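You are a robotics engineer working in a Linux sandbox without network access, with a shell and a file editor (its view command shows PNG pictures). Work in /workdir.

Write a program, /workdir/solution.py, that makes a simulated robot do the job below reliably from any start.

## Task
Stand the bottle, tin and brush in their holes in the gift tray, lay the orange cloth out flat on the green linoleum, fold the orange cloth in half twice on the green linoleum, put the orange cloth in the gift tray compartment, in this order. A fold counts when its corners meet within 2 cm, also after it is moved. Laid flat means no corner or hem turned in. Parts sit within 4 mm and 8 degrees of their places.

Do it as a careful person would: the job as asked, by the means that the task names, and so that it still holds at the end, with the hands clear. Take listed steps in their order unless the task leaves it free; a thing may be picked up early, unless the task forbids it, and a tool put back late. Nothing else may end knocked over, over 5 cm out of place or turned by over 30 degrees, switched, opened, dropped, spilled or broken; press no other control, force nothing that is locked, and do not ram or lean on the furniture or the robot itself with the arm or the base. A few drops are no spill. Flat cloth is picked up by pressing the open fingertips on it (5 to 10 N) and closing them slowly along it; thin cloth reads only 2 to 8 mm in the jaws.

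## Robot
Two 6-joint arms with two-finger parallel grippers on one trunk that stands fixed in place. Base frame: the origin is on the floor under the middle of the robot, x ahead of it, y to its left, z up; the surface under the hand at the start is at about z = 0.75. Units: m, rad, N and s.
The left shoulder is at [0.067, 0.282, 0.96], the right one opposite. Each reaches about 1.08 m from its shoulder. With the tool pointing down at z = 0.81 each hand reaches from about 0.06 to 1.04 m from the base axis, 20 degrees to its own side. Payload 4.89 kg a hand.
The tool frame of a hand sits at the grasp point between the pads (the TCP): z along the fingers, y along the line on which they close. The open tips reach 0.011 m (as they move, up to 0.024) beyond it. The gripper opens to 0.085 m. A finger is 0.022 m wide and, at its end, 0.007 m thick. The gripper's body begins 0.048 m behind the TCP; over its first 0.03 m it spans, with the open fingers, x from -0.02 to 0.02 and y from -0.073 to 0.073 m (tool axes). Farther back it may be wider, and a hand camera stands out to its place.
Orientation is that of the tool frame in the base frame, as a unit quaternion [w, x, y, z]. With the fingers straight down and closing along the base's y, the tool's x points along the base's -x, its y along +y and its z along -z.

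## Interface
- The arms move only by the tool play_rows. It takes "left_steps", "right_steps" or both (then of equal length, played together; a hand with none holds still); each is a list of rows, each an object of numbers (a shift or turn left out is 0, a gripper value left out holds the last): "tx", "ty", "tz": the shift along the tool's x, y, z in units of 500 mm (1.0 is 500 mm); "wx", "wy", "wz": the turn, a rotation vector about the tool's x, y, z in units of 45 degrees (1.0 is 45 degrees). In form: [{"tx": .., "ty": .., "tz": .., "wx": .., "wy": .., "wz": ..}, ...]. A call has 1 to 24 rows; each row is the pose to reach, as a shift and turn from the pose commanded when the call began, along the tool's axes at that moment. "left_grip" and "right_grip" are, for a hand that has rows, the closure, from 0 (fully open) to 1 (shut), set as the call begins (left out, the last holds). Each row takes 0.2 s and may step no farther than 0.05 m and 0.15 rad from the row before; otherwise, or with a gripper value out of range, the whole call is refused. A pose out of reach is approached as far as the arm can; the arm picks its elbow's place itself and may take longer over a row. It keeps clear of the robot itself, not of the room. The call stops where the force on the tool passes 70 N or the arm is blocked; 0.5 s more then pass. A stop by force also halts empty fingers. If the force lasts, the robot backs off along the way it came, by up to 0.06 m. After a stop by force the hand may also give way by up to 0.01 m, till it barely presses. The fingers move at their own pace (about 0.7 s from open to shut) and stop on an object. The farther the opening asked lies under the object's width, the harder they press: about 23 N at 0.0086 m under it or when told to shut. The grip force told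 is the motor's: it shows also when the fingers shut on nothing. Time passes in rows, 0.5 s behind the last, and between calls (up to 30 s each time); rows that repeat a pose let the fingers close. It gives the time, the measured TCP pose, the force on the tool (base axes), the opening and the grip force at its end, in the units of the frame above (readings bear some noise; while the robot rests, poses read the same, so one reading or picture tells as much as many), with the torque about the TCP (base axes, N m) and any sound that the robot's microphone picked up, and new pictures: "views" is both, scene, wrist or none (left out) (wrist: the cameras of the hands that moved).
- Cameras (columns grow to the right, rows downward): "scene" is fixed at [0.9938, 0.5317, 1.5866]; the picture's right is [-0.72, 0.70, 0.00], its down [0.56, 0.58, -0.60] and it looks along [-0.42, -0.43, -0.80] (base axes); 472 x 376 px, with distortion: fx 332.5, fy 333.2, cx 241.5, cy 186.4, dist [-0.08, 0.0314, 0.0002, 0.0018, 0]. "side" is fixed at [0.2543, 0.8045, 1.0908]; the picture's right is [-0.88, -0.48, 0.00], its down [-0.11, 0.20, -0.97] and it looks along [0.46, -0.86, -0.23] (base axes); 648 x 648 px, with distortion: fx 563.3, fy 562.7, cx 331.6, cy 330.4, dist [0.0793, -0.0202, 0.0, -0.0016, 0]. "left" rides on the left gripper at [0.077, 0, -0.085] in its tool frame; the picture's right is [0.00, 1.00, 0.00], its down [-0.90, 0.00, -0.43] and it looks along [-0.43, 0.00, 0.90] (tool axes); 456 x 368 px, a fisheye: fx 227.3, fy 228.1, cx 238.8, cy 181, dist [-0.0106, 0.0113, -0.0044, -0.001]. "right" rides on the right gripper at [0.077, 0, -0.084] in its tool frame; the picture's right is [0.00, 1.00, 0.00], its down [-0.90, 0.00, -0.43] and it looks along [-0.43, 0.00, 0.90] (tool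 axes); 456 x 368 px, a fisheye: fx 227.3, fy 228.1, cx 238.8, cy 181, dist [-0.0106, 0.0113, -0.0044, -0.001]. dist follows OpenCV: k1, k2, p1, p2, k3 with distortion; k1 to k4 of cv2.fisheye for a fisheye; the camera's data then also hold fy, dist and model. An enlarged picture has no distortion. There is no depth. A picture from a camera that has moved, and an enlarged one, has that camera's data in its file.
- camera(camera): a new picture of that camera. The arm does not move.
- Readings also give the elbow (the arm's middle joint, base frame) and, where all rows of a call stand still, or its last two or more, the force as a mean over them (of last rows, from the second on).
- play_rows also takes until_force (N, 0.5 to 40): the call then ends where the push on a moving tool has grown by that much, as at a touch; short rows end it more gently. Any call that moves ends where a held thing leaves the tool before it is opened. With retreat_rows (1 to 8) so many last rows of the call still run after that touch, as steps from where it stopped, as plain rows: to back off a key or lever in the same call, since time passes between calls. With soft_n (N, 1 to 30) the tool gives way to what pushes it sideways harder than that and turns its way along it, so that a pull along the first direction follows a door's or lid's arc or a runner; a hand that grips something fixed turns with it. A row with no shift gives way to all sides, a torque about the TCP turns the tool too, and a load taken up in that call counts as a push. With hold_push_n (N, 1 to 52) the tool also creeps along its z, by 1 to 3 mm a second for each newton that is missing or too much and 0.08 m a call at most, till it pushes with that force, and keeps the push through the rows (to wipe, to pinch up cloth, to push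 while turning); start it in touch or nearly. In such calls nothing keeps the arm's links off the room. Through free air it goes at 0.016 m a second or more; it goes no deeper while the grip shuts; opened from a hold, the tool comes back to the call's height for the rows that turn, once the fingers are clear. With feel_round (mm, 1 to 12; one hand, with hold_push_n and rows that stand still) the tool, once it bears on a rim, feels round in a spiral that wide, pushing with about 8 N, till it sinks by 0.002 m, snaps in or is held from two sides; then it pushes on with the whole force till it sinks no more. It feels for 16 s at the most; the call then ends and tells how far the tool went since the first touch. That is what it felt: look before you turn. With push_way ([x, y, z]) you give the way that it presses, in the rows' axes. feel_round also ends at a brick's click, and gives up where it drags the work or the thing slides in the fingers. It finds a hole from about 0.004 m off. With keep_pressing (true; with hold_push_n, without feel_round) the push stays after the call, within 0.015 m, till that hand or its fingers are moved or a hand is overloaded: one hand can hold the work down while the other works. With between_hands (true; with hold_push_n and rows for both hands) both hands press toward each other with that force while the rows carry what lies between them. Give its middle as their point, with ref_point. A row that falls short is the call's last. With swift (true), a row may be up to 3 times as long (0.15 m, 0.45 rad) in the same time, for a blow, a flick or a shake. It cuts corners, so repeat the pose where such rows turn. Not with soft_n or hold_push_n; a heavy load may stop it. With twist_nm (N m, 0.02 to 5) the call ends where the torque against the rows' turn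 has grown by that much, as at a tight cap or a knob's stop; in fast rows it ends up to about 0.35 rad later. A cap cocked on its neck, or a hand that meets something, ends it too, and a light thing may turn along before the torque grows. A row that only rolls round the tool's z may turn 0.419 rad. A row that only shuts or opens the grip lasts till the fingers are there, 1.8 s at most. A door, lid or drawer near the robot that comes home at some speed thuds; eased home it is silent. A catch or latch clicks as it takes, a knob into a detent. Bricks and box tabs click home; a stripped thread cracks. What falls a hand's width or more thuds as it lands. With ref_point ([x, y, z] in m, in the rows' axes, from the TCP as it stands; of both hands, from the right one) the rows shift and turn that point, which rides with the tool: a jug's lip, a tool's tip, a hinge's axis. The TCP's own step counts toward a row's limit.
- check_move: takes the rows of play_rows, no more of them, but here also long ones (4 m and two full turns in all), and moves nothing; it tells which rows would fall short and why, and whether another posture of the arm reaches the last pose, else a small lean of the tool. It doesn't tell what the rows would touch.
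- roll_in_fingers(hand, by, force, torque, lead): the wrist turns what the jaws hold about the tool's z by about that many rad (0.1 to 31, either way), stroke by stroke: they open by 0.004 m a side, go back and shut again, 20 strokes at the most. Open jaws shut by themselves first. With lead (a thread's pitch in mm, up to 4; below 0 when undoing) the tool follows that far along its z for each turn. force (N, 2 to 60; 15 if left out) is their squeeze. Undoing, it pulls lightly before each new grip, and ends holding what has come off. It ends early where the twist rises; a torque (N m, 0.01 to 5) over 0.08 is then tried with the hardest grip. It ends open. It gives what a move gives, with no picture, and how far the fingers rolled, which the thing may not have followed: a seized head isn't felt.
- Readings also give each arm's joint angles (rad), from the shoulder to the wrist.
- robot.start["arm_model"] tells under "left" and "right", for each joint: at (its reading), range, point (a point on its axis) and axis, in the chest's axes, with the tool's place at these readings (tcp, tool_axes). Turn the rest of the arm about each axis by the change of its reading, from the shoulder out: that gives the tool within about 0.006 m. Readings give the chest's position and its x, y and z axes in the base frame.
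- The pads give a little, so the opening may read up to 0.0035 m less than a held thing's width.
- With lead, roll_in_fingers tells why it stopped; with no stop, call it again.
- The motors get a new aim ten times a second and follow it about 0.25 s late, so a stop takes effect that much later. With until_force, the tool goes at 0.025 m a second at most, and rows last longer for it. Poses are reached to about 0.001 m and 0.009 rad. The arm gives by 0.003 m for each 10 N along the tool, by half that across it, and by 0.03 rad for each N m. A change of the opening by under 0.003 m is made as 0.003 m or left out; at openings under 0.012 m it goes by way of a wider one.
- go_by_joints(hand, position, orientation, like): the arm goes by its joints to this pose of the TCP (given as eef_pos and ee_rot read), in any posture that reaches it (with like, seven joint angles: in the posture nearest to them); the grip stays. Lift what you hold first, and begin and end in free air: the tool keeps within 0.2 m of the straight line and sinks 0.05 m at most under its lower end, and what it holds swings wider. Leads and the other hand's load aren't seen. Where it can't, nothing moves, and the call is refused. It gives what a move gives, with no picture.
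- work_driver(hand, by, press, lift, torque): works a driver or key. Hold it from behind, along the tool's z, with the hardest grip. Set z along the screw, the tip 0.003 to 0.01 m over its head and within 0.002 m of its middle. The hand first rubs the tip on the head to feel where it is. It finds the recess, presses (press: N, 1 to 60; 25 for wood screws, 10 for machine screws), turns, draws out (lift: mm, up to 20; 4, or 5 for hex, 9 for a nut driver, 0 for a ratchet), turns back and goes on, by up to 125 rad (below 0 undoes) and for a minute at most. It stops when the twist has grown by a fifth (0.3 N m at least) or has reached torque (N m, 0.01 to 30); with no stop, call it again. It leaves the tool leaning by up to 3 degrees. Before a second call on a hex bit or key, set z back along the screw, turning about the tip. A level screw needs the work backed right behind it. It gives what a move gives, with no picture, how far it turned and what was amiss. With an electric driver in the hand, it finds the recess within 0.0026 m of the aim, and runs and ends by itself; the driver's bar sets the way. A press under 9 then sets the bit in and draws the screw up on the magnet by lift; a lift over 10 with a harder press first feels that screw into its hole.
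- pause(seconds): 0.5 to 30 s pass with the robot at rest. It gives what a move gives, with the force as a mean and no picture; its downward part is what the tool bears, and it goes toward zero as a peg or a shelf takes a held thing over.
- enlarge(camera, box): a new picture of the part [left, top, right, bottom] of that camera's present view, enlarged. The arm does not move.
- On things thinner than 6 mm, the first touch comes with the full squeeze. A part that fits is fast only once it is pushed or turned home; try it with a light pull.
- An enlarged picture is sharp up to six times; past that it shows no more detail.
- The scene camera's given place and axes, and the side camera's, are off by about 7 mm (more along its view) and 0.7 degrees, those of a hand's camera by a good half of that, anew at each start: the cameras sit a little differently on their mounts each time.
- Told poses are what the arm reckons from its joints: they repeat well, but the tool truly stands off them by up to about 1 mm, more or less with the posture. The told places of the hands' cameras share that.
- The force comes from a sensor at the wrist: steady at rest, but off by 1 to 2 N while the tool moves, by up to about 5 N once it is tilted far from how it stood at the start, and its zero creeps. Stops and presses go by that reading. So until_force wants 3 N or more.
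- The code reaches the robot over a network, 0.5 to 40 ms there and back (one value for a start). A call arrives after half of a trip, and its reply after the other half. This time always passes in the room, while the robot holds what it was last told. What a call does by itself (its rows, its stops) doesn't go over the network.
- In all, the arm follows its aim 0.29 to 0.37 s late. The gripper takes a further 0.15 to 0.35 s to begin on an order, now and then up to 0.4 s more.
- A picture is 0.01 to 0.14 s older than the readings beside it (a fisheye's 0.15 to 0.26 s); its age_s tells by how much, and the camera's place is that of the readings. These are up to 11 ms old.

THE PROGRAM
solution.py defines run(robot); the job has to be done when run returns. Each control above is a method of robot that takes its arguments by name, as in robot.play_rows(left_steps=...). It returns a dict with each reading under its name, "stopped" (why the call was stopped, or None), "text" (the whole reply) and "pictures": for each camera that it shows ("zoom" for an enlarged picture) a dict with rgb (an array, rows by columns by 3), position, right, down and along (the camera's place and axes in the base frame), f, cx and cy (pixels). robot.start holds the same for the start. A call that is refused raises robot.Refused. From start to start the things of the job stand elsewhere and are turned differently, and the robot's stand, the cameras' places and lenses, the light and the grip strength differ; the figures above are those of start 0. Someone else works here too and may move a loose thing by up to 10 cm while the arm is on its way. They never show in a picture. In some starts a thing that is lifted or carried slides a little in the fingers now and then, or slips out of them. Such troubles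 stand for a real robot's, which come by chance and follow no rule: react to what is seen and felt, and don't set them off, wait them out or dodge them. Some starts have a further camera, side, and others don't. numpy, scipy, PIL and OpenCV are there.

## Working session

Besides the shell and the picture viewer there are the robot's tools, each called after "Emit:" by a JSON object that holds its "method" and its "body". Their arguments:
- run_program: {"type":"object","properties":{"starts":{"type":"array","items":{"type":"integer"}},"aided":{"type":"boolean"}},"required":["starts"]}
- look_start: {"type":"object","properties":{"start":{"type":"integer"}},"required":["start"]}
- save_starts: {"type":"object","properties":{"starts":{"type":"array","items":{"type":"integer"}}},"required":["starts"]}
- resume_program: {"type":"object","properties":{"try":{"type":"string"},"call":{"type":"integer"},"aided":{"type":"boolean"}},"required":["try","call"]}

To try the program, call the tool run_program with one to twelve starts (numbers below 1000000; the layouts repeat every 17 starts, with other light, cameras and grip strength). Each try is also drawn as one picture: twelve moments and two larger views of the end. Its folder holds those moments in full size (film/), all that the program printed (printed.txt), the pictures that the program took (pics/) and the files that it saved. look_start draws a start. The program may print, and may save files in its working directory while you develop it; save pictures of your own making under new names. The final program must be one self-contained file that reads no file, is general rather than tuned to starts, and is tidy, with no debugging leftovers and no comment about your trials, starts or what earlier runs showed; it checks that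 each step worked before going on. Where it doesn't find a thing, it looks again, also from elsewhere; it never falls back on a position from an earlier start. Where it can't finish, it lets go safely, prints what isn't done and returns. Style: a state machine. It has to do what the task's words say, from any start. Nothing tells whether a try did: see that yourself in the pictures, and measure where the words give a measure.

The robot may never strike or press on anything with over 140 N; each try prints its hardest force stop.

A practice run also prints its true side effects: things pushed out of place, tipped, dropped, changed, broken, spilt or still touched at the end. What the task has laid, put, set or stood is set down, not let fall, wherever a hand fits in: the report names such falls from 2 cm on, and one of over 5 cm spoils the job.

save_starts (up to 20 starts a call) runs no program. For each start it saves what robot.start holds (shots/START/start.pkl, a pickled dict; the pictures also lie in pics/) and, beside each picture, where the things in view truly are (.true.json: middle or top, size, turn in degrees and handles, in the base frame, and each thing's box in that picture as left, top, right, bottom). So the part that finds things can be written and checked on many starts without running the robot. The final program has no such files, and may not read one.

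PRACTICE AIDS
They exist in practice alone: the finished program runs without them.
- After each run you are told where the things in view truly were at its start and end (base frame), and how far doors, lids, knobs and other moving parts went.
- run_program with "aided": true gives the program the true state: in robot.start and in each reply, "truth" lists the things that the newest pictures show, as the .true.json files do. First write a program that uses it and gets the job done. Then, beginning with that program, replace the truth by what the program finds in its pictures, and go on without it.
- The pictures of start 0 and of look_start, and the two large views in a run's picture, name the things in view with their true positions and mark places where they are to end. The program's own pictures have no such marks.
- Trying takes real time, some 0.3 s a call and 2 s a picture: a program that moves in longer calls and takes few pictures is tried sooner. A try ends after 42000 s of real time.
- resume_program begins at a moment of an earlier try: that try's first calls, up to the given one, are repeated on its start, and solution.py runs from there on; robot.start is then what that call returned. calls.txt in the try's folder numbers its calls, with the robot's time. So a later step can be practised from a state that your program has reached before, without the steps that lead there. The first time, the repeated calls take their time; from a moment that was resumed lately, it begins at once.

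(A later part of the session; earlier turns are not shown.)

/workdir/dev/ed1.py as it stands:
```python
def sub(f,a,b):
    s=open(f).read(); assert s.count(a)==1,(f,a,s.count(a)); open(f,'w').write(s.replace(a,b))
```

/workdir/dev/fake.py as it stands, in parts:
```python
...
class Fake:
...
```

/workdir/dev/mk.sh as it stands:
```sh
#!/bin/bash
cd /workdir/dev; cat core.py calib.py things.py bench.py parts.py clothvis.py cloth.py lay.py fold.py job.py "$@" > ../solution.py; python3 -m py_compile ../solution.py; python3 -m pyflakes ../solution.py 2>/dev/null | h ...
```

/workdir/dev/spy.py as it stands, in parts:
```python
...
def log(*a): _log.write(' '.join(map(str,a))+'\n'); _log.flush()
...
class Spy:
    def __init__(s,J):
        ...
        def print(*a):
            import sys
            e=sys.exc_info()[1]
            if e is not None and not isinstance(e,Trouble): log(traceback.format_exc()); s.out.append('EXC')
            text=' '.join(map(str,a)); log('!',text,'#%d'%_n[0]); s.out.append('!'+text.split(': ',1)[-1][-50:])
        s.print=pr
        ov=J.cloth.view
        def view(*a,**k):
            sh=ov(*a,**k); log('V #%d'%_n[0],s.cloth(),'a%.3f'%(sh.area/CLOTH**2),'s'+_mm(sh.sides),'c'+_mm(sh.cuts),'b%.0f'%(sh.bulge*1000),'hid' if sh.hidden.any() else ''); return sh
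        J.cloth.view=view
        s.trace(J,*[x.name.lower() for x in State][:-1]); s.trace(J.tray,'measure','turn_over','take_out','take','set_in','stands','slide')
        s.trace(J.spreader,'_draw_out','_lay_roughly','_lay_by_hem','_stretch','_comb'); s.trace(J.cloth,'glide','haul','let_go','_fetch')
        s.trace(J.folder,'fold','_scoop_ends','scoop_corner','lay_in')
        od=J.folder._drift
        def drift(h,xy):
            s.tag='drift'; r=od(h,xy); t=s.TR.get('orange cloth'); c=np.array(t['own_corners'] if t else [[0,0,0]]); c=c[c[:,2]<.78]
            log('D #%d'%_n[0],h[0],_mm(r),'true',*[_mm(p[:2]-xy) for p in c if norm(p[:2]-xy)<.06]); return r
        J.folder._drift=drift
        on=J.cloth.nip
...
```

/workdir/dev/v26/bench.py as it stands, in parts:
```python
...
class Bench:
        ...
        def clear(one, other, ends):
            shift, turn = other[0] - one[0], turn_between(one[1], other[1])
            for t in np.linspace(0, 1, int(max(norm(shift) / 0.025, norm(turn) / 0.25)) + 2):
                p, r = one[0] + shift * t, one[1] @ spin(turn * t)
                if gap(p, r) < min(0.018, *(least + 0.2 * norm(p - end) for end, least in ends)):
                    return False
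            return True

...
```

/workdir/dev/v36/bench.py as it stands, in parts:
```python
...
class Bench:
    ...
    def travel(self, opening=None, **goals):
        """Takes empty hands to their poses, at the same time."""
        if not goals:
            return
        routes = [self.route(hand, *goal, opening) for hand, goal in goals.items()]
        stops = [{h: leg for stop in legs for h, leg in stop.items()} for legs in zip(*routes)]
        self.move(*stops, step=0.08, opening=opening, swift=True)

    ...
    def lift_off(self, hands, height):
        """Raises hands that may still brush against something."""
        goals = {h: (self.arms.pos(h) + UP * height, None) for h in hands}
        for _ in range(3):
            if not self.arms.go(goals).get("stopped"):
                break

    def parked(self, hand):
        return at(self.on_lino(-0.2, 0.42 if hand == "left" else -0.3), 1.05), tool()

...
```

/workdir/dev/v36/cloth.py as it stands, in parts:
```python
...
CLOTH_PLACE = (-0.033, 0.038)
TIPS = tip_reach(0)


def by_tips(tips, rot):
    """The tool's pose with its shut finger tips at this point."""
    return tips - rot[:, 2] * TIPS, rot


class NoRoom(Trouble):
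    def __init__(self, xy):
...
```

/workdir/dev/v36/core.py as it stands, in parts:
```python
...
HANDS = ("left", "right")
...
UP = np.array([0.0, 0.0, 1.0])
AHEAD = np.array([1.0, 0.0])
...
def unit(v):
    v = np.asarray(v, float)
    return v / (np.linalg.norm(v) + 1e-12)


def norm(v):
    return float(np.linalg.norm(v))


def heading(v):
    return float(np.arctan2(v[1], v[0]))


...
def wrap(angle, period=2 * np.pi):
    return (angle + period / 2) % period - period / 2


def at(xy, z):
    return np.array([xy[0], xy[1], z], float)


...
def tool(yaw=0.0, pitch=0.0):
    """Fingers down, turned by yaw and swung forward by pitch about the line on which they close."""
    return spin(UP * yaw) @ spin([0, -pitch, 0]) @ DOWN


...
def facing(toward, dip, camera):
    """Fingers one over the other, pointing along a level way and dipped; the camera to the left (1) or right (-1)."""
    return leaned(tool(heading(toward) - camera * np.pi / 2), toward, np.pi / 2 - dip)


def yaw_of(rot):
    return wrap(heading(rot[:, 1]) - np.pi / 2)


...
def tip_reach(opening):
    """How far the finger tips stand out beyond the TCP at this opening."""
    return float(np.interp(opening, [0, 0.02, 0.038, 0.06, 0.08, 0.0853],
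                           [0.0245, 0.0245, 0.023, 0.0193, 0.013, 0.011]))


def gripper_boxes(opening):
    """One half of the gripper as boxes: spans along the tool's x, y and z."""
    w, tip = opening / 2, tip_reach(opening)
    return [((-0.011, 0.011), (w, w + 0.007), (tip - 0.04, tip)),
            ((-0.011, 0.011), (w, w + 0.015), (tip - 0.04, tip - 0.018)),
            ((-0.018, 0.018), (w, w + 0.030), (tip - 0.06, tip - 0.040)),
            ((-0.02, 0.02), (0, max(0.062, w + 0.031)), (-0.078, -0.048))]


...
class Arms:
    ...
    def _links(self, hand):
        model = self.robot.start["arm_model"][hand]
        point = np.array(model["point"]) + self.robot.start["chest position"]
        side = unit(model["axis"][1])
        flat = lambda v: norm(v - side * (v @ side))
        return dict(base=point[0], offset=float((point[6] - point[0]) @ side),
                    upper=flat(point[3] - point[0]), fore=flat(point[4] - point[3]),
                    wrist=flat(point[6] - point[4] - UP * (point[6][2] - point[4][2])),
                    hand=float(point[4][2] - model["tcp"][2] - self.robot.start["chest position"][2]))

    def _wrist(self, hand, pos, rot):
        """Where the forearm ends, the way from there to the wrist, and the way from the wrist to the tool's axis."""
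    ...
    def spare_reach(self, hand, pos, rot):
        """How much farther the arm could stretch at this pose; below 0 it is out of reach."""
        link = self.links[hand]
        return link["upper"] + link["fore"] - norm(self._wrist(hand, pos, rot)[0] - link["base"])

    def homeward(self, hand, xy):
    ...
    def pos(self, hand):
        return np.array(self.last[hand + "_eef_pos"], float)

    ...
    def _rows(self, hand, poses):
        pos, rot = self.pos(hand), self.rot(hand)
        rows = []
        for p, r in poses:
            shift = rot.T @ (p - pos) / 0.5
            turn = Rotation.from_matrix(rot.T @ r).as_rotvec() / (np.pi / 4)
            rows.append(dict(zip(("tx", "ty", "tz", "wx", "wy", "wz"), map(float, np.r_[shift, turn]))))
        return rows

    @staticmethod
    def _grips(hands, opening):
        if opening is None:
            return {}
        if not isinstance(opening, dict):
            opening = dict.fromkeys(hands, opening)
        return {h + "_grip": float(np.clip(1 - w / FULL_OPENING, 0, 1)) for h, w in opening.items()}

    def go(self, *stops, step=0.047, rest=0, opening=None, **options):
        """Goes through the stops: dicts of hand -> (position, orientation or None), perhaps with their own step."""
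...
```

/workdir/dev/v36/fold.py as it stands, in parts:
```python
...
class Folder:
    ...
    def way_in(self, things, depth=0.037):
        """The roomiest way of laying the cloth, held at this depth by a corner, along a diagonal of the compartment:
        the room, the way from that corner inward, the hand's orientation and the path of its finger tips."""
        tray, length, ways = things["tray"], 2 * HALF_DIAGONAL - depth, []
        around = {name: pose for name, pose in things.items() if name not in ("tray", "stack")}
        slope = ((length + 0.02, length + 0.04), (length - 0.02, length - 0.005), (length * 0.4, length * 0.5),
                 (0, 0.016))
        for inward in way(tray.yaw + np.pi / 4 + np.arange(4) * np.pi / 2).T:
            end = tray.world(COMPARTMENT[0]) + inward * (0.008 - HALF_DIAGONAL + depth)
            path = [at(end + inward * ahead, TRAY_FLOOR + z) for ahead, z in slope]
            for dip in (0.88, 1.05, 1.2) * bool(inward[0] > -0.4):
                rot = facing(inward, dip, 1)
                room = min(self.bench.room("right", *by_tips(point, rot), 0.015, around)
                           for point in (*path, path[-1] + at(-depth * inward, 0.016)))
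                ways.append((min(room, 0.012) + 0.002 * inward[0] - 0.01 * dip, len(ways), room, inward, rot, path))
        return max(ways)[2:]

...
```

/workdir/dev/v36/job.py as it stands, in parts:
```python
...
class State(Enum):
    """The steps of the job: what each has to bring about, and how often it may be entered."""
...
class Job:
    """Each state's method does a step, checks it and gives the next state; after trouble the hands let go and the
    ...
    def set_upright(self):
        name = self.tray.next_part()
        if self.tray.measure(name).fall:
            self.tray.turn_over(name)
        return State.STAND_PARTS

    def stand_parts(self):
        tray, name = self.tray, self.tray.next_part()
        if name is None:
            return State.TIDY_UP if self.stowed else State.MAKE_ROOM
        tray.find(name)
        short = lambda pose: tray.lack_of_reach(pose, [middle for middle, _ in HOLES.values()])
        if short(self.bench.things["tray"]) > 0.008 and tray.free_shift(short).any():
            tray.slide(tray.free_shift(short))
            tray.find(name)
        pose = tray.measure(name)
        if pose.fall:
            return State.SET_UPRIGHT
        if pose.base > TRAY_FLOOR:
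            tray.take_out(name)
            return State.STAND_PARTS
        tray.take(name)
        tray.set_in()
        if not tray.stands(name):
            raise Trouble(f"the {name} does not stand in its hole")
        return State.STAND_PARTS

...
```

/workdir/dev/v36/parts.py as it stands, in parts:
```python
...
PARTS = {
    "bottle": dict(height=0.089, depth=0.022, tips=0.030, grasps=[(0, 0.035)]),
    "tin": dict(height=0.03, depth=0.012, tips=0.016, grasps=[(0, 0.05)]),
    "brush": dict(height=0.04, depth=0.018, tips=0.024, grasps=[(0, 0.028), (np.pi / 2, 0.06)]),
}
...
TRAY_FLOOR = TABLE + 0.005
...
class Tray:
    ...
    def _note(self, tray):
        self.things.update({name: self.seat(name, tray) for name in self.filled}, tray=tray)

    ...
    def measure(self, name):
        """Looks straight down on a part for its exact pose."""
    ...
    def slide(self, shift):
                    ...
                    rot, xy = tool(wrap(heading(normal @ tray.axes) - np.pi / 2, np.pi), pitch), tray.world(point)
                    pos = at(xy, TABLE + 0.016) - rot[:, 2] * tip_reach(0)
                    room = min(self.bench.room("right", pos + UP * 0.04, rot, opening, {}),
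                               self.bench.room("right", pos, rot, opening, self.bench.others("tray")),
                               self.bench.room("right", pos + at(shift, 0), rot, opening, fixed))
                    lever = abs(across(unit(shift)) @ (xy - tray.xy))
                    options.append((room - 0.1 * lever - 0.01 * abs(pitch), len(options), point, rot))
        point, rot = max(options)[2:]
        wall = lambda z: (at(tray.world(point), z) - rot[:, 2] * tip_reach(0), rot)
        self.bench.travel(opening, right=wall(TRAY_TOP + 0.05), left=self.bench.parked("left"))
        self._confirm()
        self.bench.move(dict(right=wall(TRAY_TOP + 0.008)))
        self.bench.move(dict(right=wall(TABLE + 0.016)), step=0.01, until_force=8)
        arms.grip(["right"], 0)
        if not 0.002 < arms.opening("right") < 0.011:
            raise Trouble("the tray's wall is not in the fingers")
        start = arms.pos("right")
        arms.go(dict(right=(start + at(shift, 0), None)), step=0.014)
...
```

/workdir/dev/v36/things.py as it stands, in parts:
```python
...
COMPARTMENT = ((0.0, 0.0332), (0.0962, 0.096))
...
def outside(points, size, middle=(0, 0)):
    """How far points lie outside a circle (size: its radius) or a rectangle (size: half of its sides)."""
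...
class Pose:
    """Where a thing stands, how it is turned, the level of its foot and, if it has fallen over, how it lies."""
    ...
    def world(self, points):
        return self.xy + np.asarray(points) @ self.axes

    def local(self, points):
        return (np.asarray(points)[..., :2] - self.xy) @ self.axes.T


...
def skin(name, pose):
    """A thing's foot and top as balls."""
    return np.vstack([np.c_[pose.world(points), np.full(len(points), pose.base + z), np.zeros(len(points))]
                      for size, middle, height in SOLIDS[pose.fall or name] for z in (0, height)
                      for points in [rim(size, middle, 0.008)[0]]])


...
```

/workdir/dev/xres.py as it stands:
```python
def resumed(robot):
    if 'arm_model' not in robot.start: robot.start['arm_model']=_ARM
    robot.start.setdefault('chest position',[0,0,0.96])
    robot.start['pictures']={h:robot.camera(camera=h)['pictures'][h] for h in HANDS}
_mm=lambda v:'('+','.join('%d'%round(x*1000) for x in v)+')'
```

View /workdir/dev/m.png

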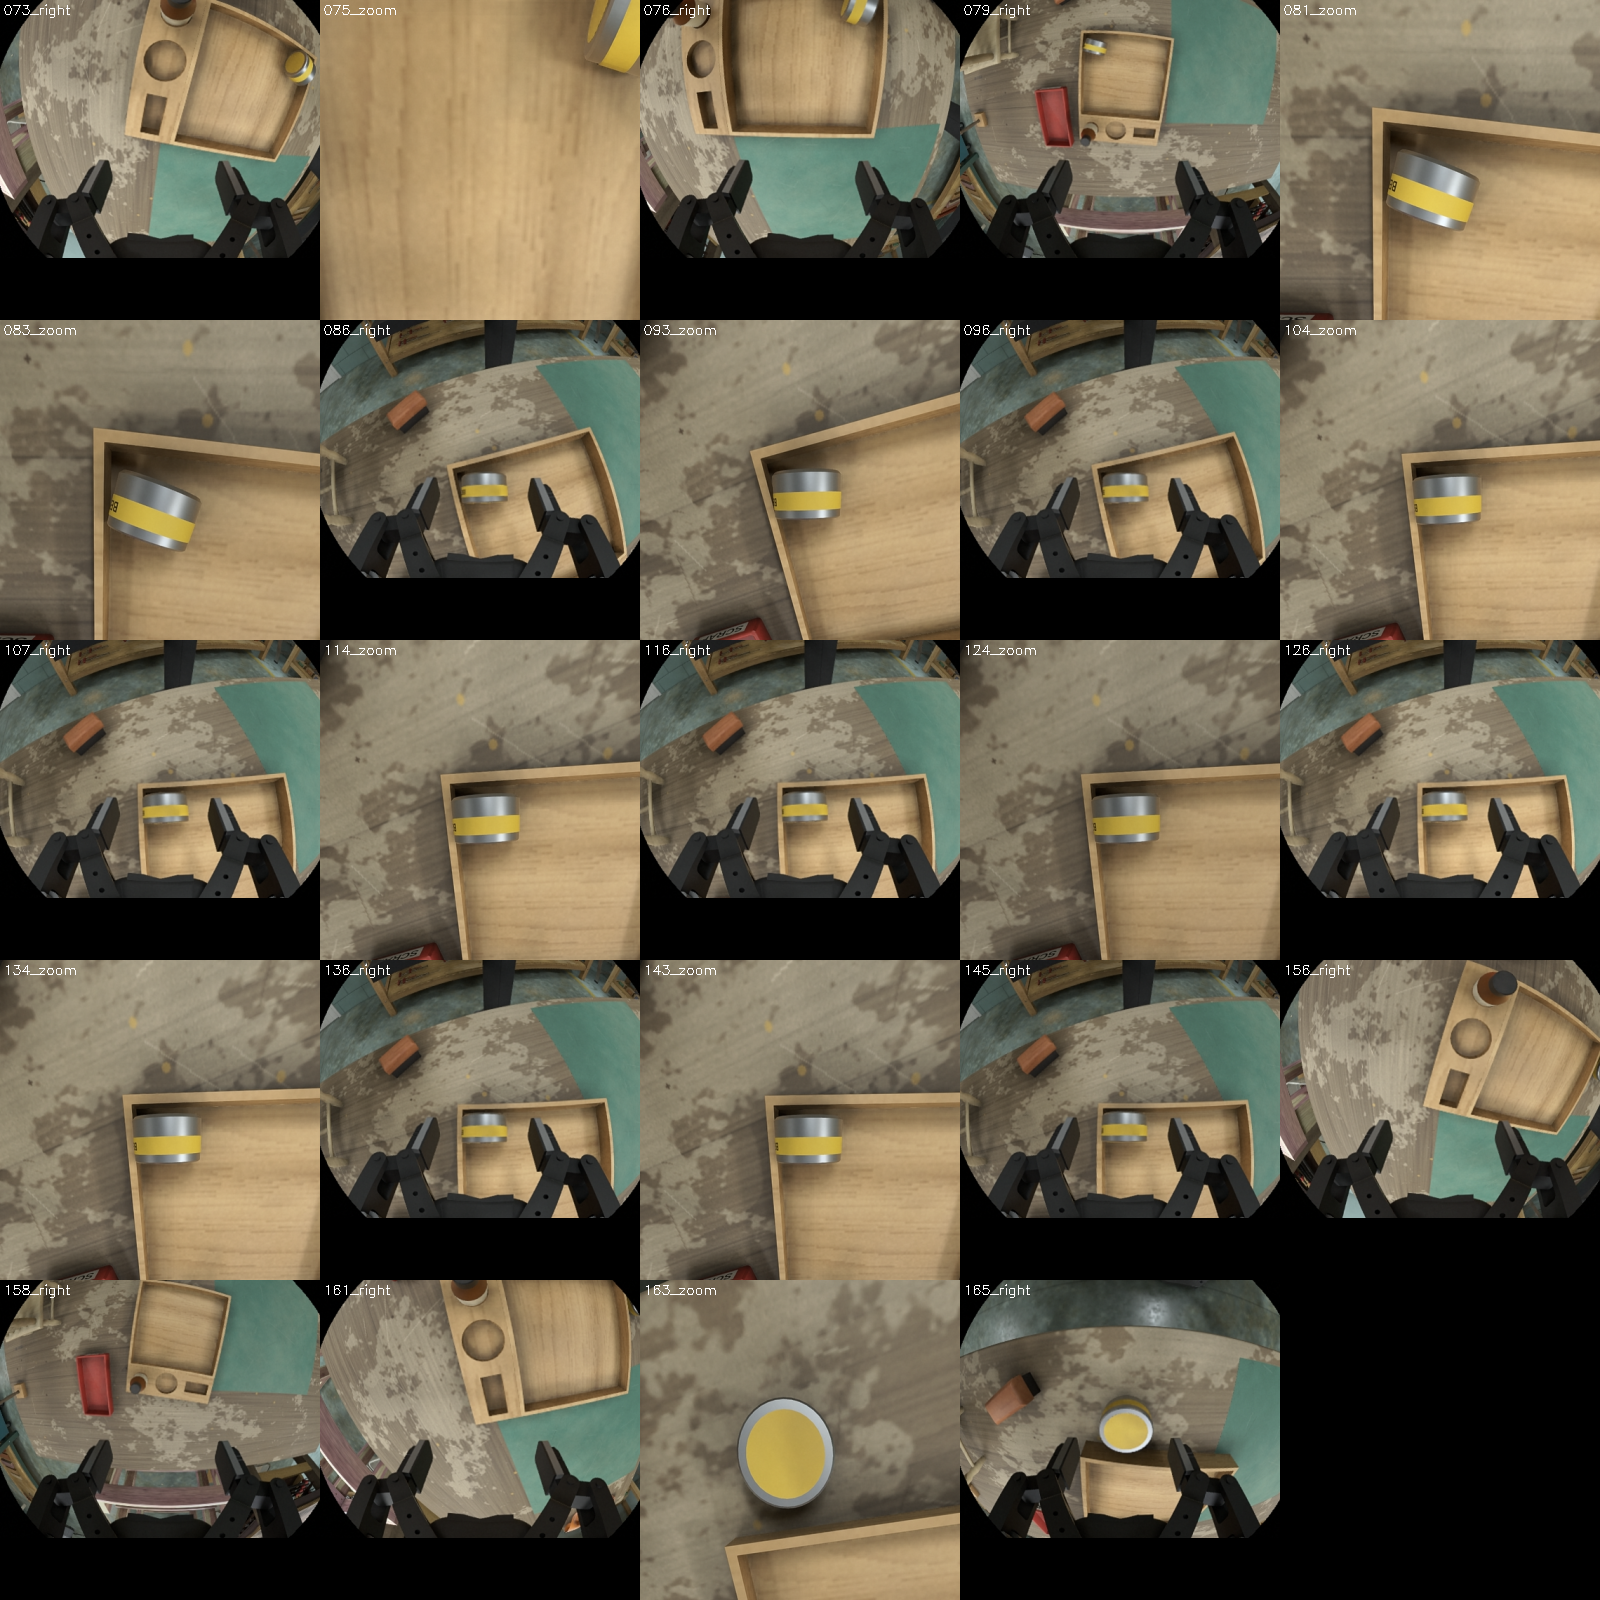

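```bash
cd /workdir/dev; export PYTHONPATH=$PYTHONPATH:/workdir/dev:/workdir; cat > e40.py <<'EOF'
from ed1 import sub
sub('core.py','''        """How much farther the arm could stretch at this pose; below 0 it is out of reach."""
        link = self.links[hand]
        return link["upper"] + link["fore"] - norm(self._wrist(hand, pos, rot)[0] - link["base"])
''','''        """How much farther the arm could stretch at this pose, or its wrist roll (a radian counts as 0.1 m);
        below 0 the pose is out of reach."""
        link, (end, _, ahead) = self.links[hand], self._wrist(hand, pos, rot)
        rough = heading(end - link["base"]) - yaw_of(rot)
        roll = rough + wrap(heading((-ahead @ rot[:, 0], ahead @ rot[:, 1])) - rough)
        return min(link["upper"] + link["fore"] - norm(end - link["base"]), 0.1 * (link["roll"] - abs(roll)))
''')
sub('core.py','''        return dict(base=point[0], offset=float((point[6] - point[0]) @ side),
''','''        return dict(base=point[0], offset=float((point[6] - point[0]) @ side), roll=model["range"][6][1] - 0.02,
''')
sub('fold.py','''bool(inward[0] > -0.4)''','''bool(-1.5 < heading(inward) < 2)''')
sub('core.py','''def gripper_boxes(opening):''','''def by_tips(tips, rot):
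    """The tool's pose with its shut finger tips at this point."""
    return tips - rot[:, 2] * tip_reach(0), rot


def gripper_boxes(opening):''')
sub('cloth.py','''TIPS = tip_reach(0)


def by_tips(tips, rot):
    """The tool's pose with its shut finger tips at this point."""
    return tips - rot[:, 2] * TIPS, rot
''','')
sub('parts.py','''        wall = lambda z: (at(tray.world(point), z) - rot[:, 2] * tip_reach(0), rot)
''','''        wall = lambda z: by_tips(at(tray.world(point), z), rot)
''')
sub('parts.py','''    @staticmethod
    def _hold(grasp, pose, yaw):''','''    def measure_free(self, name):
        """Measures a part; one that lies too near a wall of the compartment for a finger is first drawn off it."""
        for _ in range(4):
            pose, tray = self.measure(name), self.things["tray"]
            balls = skin(name, pose)
            gap = -outside(tray.local(balls), COMPARTMENT[1], COMPARTMENT[0]).max()
            if pose.base != TRAY_FLOOR or gap > 0.02 or (pose.fall or name) == "bottle":
                return pose
            inward = unit(tray.world(COMPARTMENT[0]) - pose.xy)
            self._drag(at(balls[:, :2].mean(0) - 0.006 * inward, balls[:, 2].max()), 0.032 * inward)
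            pose.xy = pose.xy + 0.024 * inward
        return self.measure(name)

    def _drag(self, top, shift):
        """Presses lightly on the top of a part and slides or rolls it along."""
        arms, rot = self.arms, tool(wrap(heading(shift), np.pi))
        self.bench.travel(0, right=by_tips(top + UP * 0.025, rot))
        arms.go(dict(right=by_tips(top - UP * 0.006, rot)), step=0.004, until_force=3)
        arms.go(dict(right=(arms.pos("right") + at(shift, 0), None)), step=0.005, rest=1, hold_push_n=3)
        self.bench.lift_off(["right"], 0.04)

    @staticmethod
    def _hold(grasp, pose, yaw):''')
sub('job.py','''        if self.tray.measure(name).fall:''','''        if self.tray.measure_free(name).fall:''')
sub('job.py','''        pose = tray.measure(name)
''','''        pose = tray.measure_free(name)
''')
sub('spy.py',"'measure','turn_over'","'measure','_drag','turn_over'")
EOF
python3 e40.py; grep -n TIPS core.py cloth.py lay.py fold.py job.py parts.py; ./mk.sh spy.py var.py; cat > t57.py <<'EOF'
from t16 import *
r=Fake(7); J=Job(r); B=J.bench; A=r.A=B.arms; F=J.folder
for h in HANDS:
  print(h,[round(A.spare_reach(h,np.array([.7,y,.85]),tool(np.radians(a))),3) for y in(.1,-.4) for a in(-179,-160,-140,0,140,160,179)])
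B.lino=np.array([0.74,0.12]); B.edge=0.531
for xy in((0.843,-0.098),(0.78,-0.1),(0.88,-0.2),(0.92,-0.3)):
  o=[]
  for yaw in range(-175,180,15):
    B.things.clear(); B.things['tray']=Pose(xy,np.radians(yaw)); J.tray.filled=list(PARTS); J.tray._note(B.things['tray'])
    room,inw,rot,path=F.way_in(B.things); o.append('%d:%d@%d'%(yaw,room*1000,np.degrees(heading(inw))))
  print(xy,*o)
EOF
python3 t57.py; timeout 250 python3 dry.py > /tmp/dry_after.txt 2>&1; diff /tmp/dry_before.txt /tmp/dry_after.txt | head -5; cat xcomb.py | head -30
```

```text
left [0.019, 0.052, 0.087, 0.2, 0.032, -0.003, -0.037, -0.124, -0.124, -0.124, -0.124, -0.124, -0.124, -0.124]
right [-0.061, -0.028, 0.007, 0.091, 0.091, 0.076, 0.043, 0.009, 0.042, 0.077, 0.275, 0.041, 0.006, -0.027]
(0.843, -0.098) -175:20@49 -160:20@65 -145:20@79 -130:20@95 -115:20@110 -100:7@-55 -85:7@-40 -70:7@-25 -55:7@-10 -40:7@5 -25:7@20 -10:7@35 5:20@-40 20:20@-24 35:20@-10 50:20@4 65:20@19 80:20@35 95:20@-40 110:20@-24 125:20@-10 140:20@4 155:20@19 170:20@35
(0.78, -0.1) -175:20@49 -160:20@65 -145:20@79 -130:20@95 -115:20@110 -100:11@35 -85:11@49 -70:11@65 -55:11@80 -40:7@5 -25:7@20 -10:7@35 5:20@-40 20:20@-24 35:20@-10 50:20@4 65:20@19 80:20@35 95:20@-40 110:20@-24 125:20@-10 140:20@4 155:20@19 170:20@35
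(0.88, -0.2) -175:20@49 -160:20@65 -145:20@79 -130:20@95 -115:11@110 -100:7@-55 -85:7@-40 -70:7@-25 -55:7@-10 -40:7@5 -25:7@20 -10:20@-55 5:20@-40 20:20@-24 35:20@-10 50:20@4 65:20@19 80:20@35 95:20@-40 110:20@-24 125:20@-10 140:20@4 155:20@19 170:20@35
(0.92, -0.3) -175:20@49 -160:20@65 -145:20@79 -130:3@4 -115:6@-70 -100:3@35 -85:1@49 -70:1@65 -55:3@-10 -40:7@5 -25:7@20 -10:20@-55 5:20@-40 20:20@-24 35:20@-10 50:20@4 65:20@19 80:20@35 95:20@-40 110:20@-24 125:20@-10 140:20@4 155:20@19 170:20@35
from PIL import Image
_mm=lambda v:'('+','.join('%d'%round(x*1000) for x in v)+')'
_N={'tray':'oak gift tray','bottle':'oil bottle','tin':'beeswax tin','brush':'wax brush'}
class Lab:
    def __init__(s,robot):
        resumed(robot); s.J=J=Job(robot); s.A=J.bench.arms; s.B=B=J.bench; s.TR={}; s.robot=robot; s.n=0
        for cam in('scene','right','left'):
            for t in s.A.call('camera',camera=cam)['truth']: s.TR[t['name']]=t
        t=s.TR['green linoleum']; B.lino=np.array(t.get('top',t.get('centre'))[:2]); B.edge=B.lino[0]-0.209
        for k,n in _N.items():
            t=s.TR[n]; B.things[k]=Pose(t['centre'],np.radians(t['yaw']),TABLE if k=='tray' else t['foot_top_z'][0])
        B.things['chair']=Pose(B.lino+(-0.07,-0.66),-np.pi/2)
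        for h in HANDS: B.eyes.tint[h]=lino_tint(B.eyes.wide('left'),B.lino,0.19)
        B.eyes.tint['left']=np.array(TINT); B.eyes.fix['left']=np.array(FIX)
        J.cloth.seen_at=np.array(s.TR['orange cloth']['centre'][:2])
        oc=B.eyes.close
        def close(*a):
            s.pic=oc(*a); return s.pic
        B.eyes.close=close
    def see(s,tag):
        sh=s.J.cloth.look(); s.n+=1; Image.fromarray(s.pic['rgb']).save('v%02d_%s.png'%(s.n,tag))
        for t in s.A.call('camera',camera='left')['truth']: s.TR[t['name']]=t
        t=s.TR['orange cloth']; c=np.array(t['own_corners'])
        print(tag,'lo%.2f top%d'%(t['lies_open'],round((t['top_z']-.75)*1000)),'z'+_mm(c[:,2]-.75),'a%.3f'%(sh.area/CLOTH**2),'s'+_mm(sh.sides),'c'+_mm(sh.cuts),'b%.0f'%(sh.bulge*1000),'off'+_mm(sh.quad.mean(0)-s.J.cloth.place),'%.0fdeg'%np.degrees(heading(sh.quad[1]-sh.quad[0])))
        return sh
def run(robot):
    L=Lab(robot); S=L.J.spreader; sh=L.see('start')
    for op in OPS:
        if op=='c': S._comb(sh.quad)
        if op=='a': S._stretch(sh.quad[[3,1]])
```

```bash
cd /workdir/dev; export PYTHONPATH=$PYTHONPATH:/workdir/dev:/workdir; grep '^_ARM' xv.py > xarm.py; cat > xrun.py <<'EOF'
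_run=run
def run(robot):
    resumed(robot); _run(robot)
def sweep(J):
    B,A,F=J.bench,J.bench.arms,J.folder; level=facing(AHEAD,0.88,1); keep=dict(B.things); bad=0; n=0
    B.travel(0,right=by_tips(np.array([.66,.14,.96]),level),left=B.parked('left'))
    for xy in((0.843,-0.098),(0.76,-0.08),(0.88,-0.2),(0.8,-0.35)):
        for yaw in range(-130,110,12):
            B.things.clear(); B.things['tray']=Pose(xy,np.radians(yaw)); J.tray._note(B.things['tray'])
            room,inw,rot,path=F.way_in(B.things)
            r=J.robot.check_move(right_steps=A._rows('right',[by_tips(p,rot) for p in path])); n+=1
            if n==1: log({k:v for k,v in r.items() if k!='pictures'})
            log(xy,yaw,round(room*1000),round(np.degrees(heading(inw))),r['text'][:260].replace('\n',' '))
    B.things.clear(); B.things.update(keep)
    return State.DONE
def variant(J,k):
    J.tray.filled=['bottle']; J.tray.bottomed['bottle']=True
    J.make_room=lambda:sweep(J)
EOF
./mk.sh spy.py xres.py xarm.py xrun.py; cut -c1-100 xarm.py
```

```text
_ARM= {'left': {'at': [-0.05114, 0.03787, 0.0, 1.64009, 1.67761, 1.57027, -0.05271], 'range': [[-2.9
```

Emit:
{"method": "resume_program", "body": {"try": "036_start112", "call": 61, "aided": true}}

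```text
start 112: the program ran to its end; ended at 216 s after 181 calls; force stops 0; side effects: none; picture: runs/037_start112/film.png
truly, at the start (base frame, m): oak gift tray middle [0.928, -0.272, 0.765], turned 85.0 degrees; oil bottle middle [0.668, -0.3, 0.794], turned 21.0 degrees; beeswax tin middle [0.588, -0.235, 0.765], turned 117.0 degrees; wax brush middle [0.592, -0.416, 0.77], turned -65.0 degrees; orange cloth middle [0.718, 0.369, 0.764], its own corners [[0.65, 0.311, 0.751], [0.703, 0.354, 0.751], [0.764, 0.477, 0.751], [0.757, 0.299, 0.751]], 28% lying open; green linoleum top [0.74, 0.02, 0.75], turned -90.0 degrees; gift tray compartment top [0.895, -0.269, 0.755], turned 85.0 degrees; walnut finial middle [0.72, -0.58, 0.993], turned -90.0 degrees; chair spindle middle [0.72, -0.61, 0.904], turned -90.0 degrees; crest rail middle [0.72, -0.64, 0.968], turned -90.0 degrees
truly, at the end (base frame, m): oak gift tray middle [0.839, -0.286, 0.765], turned 85.0 degrees; oil bottle middle [0.934, -0.365, 0.802], turned 21.0 degrees; beeswax tin middle [0.938, -0.303, 0.783], turned 15.0 degrees; wax brush middle [0.945, -0.231, 0.782], turned 85.0 degrees; orange cloth middle [0.718, 0.369, 0.764], its own corners [[0.65, 0.311, 0.751], [0.703, 0.354, 0.751], [0.764, 0.477, 0.751], [0.757, 0.299, 0.751]], 28% lying open; green linoleum top [0.74, 0.02, 0.75], turned -90.0 degrees; gift tray compartment top [0.806, -0.283, 0.755], turned 85.0 degrees; walnut finial middle [0.72, -0.58, 0.993], turned -90.0 degrees; chair spindle middle [0.72, -0.61, 0.904], turned -90.0 degrees; crest rail middle [0.72, -0.64, 0.968], turned -90.0 degrees; chair spindle middle [0.72, -0.64, 0.904], turned -90.0 degrees; doll chair middle [0.67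, -0.64, 0.871], turned -90.0 degrees
!the right hand fell short of its place. lo0.28 top47 z(1,1,1,1) pair(137,137) all(201,201)
```

```bash
cd /workdir/runs/037_start112; grep -v '^(' log.txt | sed -n '/^> stand_parts/,$p' | cut -c1-190 | head -75; grep '^(' log.txt | sed -E 's/^\([^)]*\) [-0-9]+ [-0-9]+ [-0-9]+ //' | cut -c1-200 | sort | uniq -c | sort -rn | head; grep '^{' log.txt | cut -c1-400; grep -n -B4 '^!' log.txt | cut -c1-250
```

```text
> stand_parts #16 c20 t90
    c21 92.3 6 {'left_grip': 0.0, 'right_grip': 0.0, 'swift': True} l [0.537 0.44  1.039] F[ 0.   0.4 -0.3] w85.1 r [ 0.927 -0.226  0.883] F[ 0.5  0.6 -0.1] w85.1  
   fit tray #17 0.95 (1,-2) 0deg
> measure tin #17 c22 t92
    c23 95.0 4 {'left_grip': 0.0, 'right_grip': 0.0, 'swift': True} l [0.537 0.44  1.039] F[-0.4  0.1 -0.4] w85.1 r [ 0.748 -0.268  0.868] F[ 0.7 -0.1  0.7] w85.1  
   loc tin #18 0.23 (9,0) -72deg
   loc lying tin #18 0.66 [ 0.74  -0.343]
   loc upturned tin #18 0.27 [ 0.736 -0.343]
> _drag (732,-346,805) (24,21) #18 c24 t95
    c25 97.6 4 {'right_grip': 1.0, 'swift': True} r [ 0.733 -0.346  0.83 ] F[0.  0.9 0.7] w0.0  
    c26 99.9 8 {'until_force': 3} r [ 0.732 -0.345  0.805] F[0.3 0.1 1.2] w0.0 stopped in row 8 (right hand): the force on the tool changed by as much as was asked; the commanded pose now li
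    c27 102.1 8 {'hold_push_n': 3} r [ 0.756 -0.325  0.805] F[-1.5  1.   4. ] w0.0  
    c28 103.2 1 {} r [ 0.756 -0.325  0.843] F[ 0.2  0.4 -0.4] w0.0  
> measure tin #18 c28 t103
    c29 105.2 2 {'left_grip': 0.0, 'right_grip': 0.0, 'swift': True} l [0.538 0.44  1.039] F[ 0.  -0.3 -0.3] w85.1 r [ 0.816 -0.278  0.869] F[-0.2  0.   0.4] w85.1  
   loc tin #19 0.23 (10,0) -76deg
   loc lying tin #19 0.66 [ 0.749 -0.343]
   loc upturned tin #19 0.26 [ 0.745 -0.346]
> _drag (742,-347,805) (22,23) #19 c30 t105
    c31 107.9 2 {'right_grip': 1.0, 'swift': True} r [ 0.741 -0.346  0.83 ] F[0.1 0.  0.4] w0.0  
    c32 110.2 8 {'until_force': 3} r [ 0.742 -0.346  0.804] F[-0.4  0.6  1.1] w0.0 stopped in row 8 (right hand): the force on the tool changed by as much as was asked; the commanded pose no
    c33 112.5 8 {'hold_push_n': 3} r [ 0.764 -0.324  0.805] F[-1.6 -0.1  3.2] w0.0  
    c34 113.3 1 {} r [ 0.764 -0.324  0.843] F[0.2 0.  0. ] w0.0  
> measure tin #19 c34 t113
    c35 115.0 2 {'left_grip': 0.0, 'right_grip': 0.0, 'swift': True} l [0.538 0.44  1.039] F[-0.3  0.  -0.3] w85.1 r [ 0.821 -0.272  0.869] F[-0.3 -0.2  0.2] w85.1  
   loc tin #20 0.21 (12,4) -76deg
   loc lying tin #20 0.65 [ 0.774 -0.308]
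   loc upturned tin #20 0.27 [ 0.771 -0.306]
> set_upright #20 c36 t115
> measure tin #20 c36 t115
    c37 117.1 2 {'left_grip': 0.0, 'right_grip': 0.0, 'swift': True} l [0.538 0.44  1.039] F[ 0.   0.3 -0.5] w85.1 r [ 0.828 -0.253  0.87 ] F[0.5 0.1 0.4] w85.1  
   loc tin #21 0.21 (12,2) -76deg
   loc lying tin #21 0.64 [ 0.774 -0.307]
   loc upturned tin #21 0.27 [ 0.771 -0.307]
> turn_over tin #21 c38 t117
    c39 119.9 6 {'right_grip': 0.13, 'swift': True} r [ 0.777 -0.303  0.833] F[-1.2  1.8 -0.2] w74.2  
   loc lying tin #22 0.60 [ 0.773 -0.307]
    c41 123.2 3 {'until_force': 6} r [ 0.77  -0.306  0.788] F[-0.4  1.1 -0.4] w74.2  
    c42 124.5 1 {'right_grip': 0.55} r [ 0.766 -0.306  0.784] F[-0.1  0.8 -0.2] w49.5  
    c43 125.5 2 {} r [ 0.766 -0.307  0.804] F[-1.2  1.7 -0.9] w49.5  
! Trouble with standing a fallen part up: the right hand fell short of its place. #22
    c44 126.5 1 {} r [ 0.764 -0.306  0.824] F[-0.5  1.3 -1.1] w49.5  
   loc tray #23 0.18 (-59,-27) 79deg
   fit tray #23 0.15 (-54,-23) 79deg
   fit tray #23 0.16 (-57,-36) 80deg
   fit tray #23 0.11 (-92,-59) -15deg
   fit tray #23 0.08 (-62,-87) 77deg
   fit tray #23 0.11 (-30,-70) -19deg
   fit tray #23 1.00 (0,-1) 0deg
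   fit tray #23 0.33 (-30,35) -90deg
   fit tray #23 0.15 (-80,4) -10deg
    c46 129.8 7 {} r [ 0.638 -0.306  0.804] F[-0.8  1.5 -0.4] w49.5  
    c47 131.8 10 {'until_force': 4} r [ 0.636 -0.306  0.779] F[-1.2  1.3  1.6] w49.5 stopped in row 8 (right hand): the force on the tool changed by as much as was asked; the commanded pose 
    c48 133.1 1 {'right_grip': 0.27} r [ 0.638 -0.306  0.781] F[-1.1  1.2  0.2] w62.4  
    c49 133.9 1 {} r [ 0.638 -0.306  0.8  ] F[-0.9  0.9 -0.6] w62.4  
> let_go #23 c49 t134
    c50 135.2 1 {'right_grip': 0.08} r [ 0.641 -0.307  0.804] F[-0.8  0.6 -0.8] w78.5  
    c51 136.3 2 {} r [ 0.641 -0.307  0.88 ] F[-0.9  0.5 -0.5] w78.5  
> set_upright #23 c51 t136
> measure tin #23 c51 t136
    c52 137.8 4 {'left_grip': 0.0, 'right_grip': 0.0, 'swift': True} l [0.537 0.44  1.039] F[-0.3 -0.2 -0.3] w85.1 r [ 0.718 -0.308  0.865] F[0.2 0.1 0. ] w85.1  
   loc tin #24 0.26 (6,1) -77deg
   loc lying tin #24 0.73 [ 0.643 -0.309]
   loc upturned tin #24 0.30 [ 0.64  -0.309]
> turn_over tin #24 c53 t138
    c54 140.7 4 {'right_grip': 0.13, 'swift': True} r [ 0.643 -0.308  0.825] F[-1.1  1.5 -0.9] w74.2  
   loc lying tin #25 0.68 [ 0.642 -0.311]
    c56 144.1 3 {'until_force': 6} r [ 0.643 -0.309  0.774] F[-0.9  0.4  0.4] w74.2  
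    c57 145.3 1 {'right_grip': 0.55} r [ 0.639 -0.309  0.77 ] F[-0.9  0.4  0.6] w50.2  
    c58 146.4 2 {} r [ 0.638 -0.307  0.82 ] F[-0.7  1.3 -0.6] w50.2  
    c59 151.3 14 {} r [ 0.645 -0.276  0.789] F[ 2.8 -1.4 -0.9] w50.2  
    c60 153.3 10 {'until_force': 4} r [ 0.645 -0.276  0.765] F[ 2.7 -1.9  0.6] w49.5 stopped in row 7 (right hand): the force on the tool changed by as much as was asked; the commanded pose 
    c61 154.6 1 {'right_grip': 0.27} r [ 0.643 -0.276  0.767] F[ 2.5 -2.1  0.7] w62.4  
    c62 155.4 1 {} r [ 0.642 -0.276  0.8  ] F[ 2.6 -1.4 -0.6] w62.4  
> stand_parts #25 c62 t155
     80 every row is in reach
{'stopped': None, 'text': 'every row is in reach', 'every row is in reach': '', 'truth': [{'name': 'oak gift tray', 'centre': [0.839, -0.286, 0.765], 'size': [0.206, 0.272, 0.03], 'yaw': 85.0, 'tilt': 0, 'foot_top_z': [0.75, 0.78]}, {'name': 'oil bottle', 'centre': [0.934, -0.365, 0.802], 'size': [0.035, 0.035, 0.089], 'yaw': 21.0, 'tilt': 0, 'foot_top_z': [0.758, 0.847]}, {'name': 'beeswax tin', 
78-   loc lying tin #22 0.60 [ 0.773 -0.307]
79-    c41 123.2 3 {'until_force': 6} r [ 0.77  -0.306  0.788] F[-0.4  1.1 -0.4] w74.2  
80-    c42 124.5 1 {'right_grip': 0.55} r [ 0.766 -0.306  0.784] F[-0.1  0.8 -0.2] w49.5  
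81-    c43 125.5 2 {} r [ 0.766 -0.307  0.804] F[-1.2  1.7 -0.9] w49.5  
82:! Trouble with standing a fallen part up: the right hand fell short of its place. #22
```

```bash
cd /workdir/dev; ls; cat mk.sh; wc -l core.py calib.py things.py bench.py parts.py clothvis.py cloth.py lay.py fold.py job.py; ls /workdir; ls /workdir/runs 2>/dev/null | tail -20
```

```text
b1.py
base.py
bench.py
c1.py
calib.py
cl.sh
cloth.py
clothvis.py
col.py
core.py
devutil.py
devutil2.py
dry.py
e1.py
e2.py
e3.py
e35.py
e36.py
e37.py
e38.py
e39.py
e4.py
e40.py
e5.py
ed1.py
expbase.py
fake.py
falls.pkl
fe.py
fix007.pkl
fold.py
fold_old.py
hooks.py
job.py
kin.py
lab.sh
lay.py
lib.py
ls.py
m.png
m1.png
m2.png
mk.sh
mont.py
old
p1.py
parts.py
pick.py
r1.py
r2.py
r3.py
r4.py
r5.py
r6.py
r7.py
r8.py
r8s.py
rbase.py
see.py
spy.py
sv.py
t1.py
t10.py
t11.py
t12.py
t13.py
t14.py
t15.py
t16.py
t2.py
t3.py
t30.py
t31.py
t32.py
t33.py
t34.py
t35.py
t36.py
t37.py
t38.py
t39.py
t4.py
t40.py
t41.py
t42.py
t43.py
t44.py
t45.py
t46.py
t47.py
t48.py
t49.py
t5.py
t50.py
t51.py
t52.py
t53.py
t54.py
t55.py
t56.py
t57.py
t6.py
t7.py
t8.py
t9.py
things.py
v.py
v26
v32
v34
v35
v36
var.py
xarm.py
xcomb.py
xlook.py
xparts.py
xpat.py
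xres.py
xrun.py
xstow.py
xv.py
#!/bin/bash
cd /workdir/dev; cat core.py calib.py things.py bench.py parts.py clothvis.py cloth.py lay.py fold.py job.py "$@" > ../solution.py; python3 -m py_compile ../solution.py; python3 -m pyflakes ../solution.py 2>/dev/null | head
   324 core.py
    60 calib.py
   284 things.py
   192 bench.py
   342 parts.py
   164 clothvis.py
   210 cloth.py
   207 lay.py
   200 fold.py
   195 job.py
  2178 total
__pycache__
dev
pics
runs
shots
solution.py
start0
034_start66
034_start67
034_start70
034_start71
034_start72
034_start74
035_start60
035_start63
035_start65
035_start66
035_start71
035_start74
036_start102
036_start103
036_start107
036_start109
036_start110
036_start112
036_start113
037_start112
```

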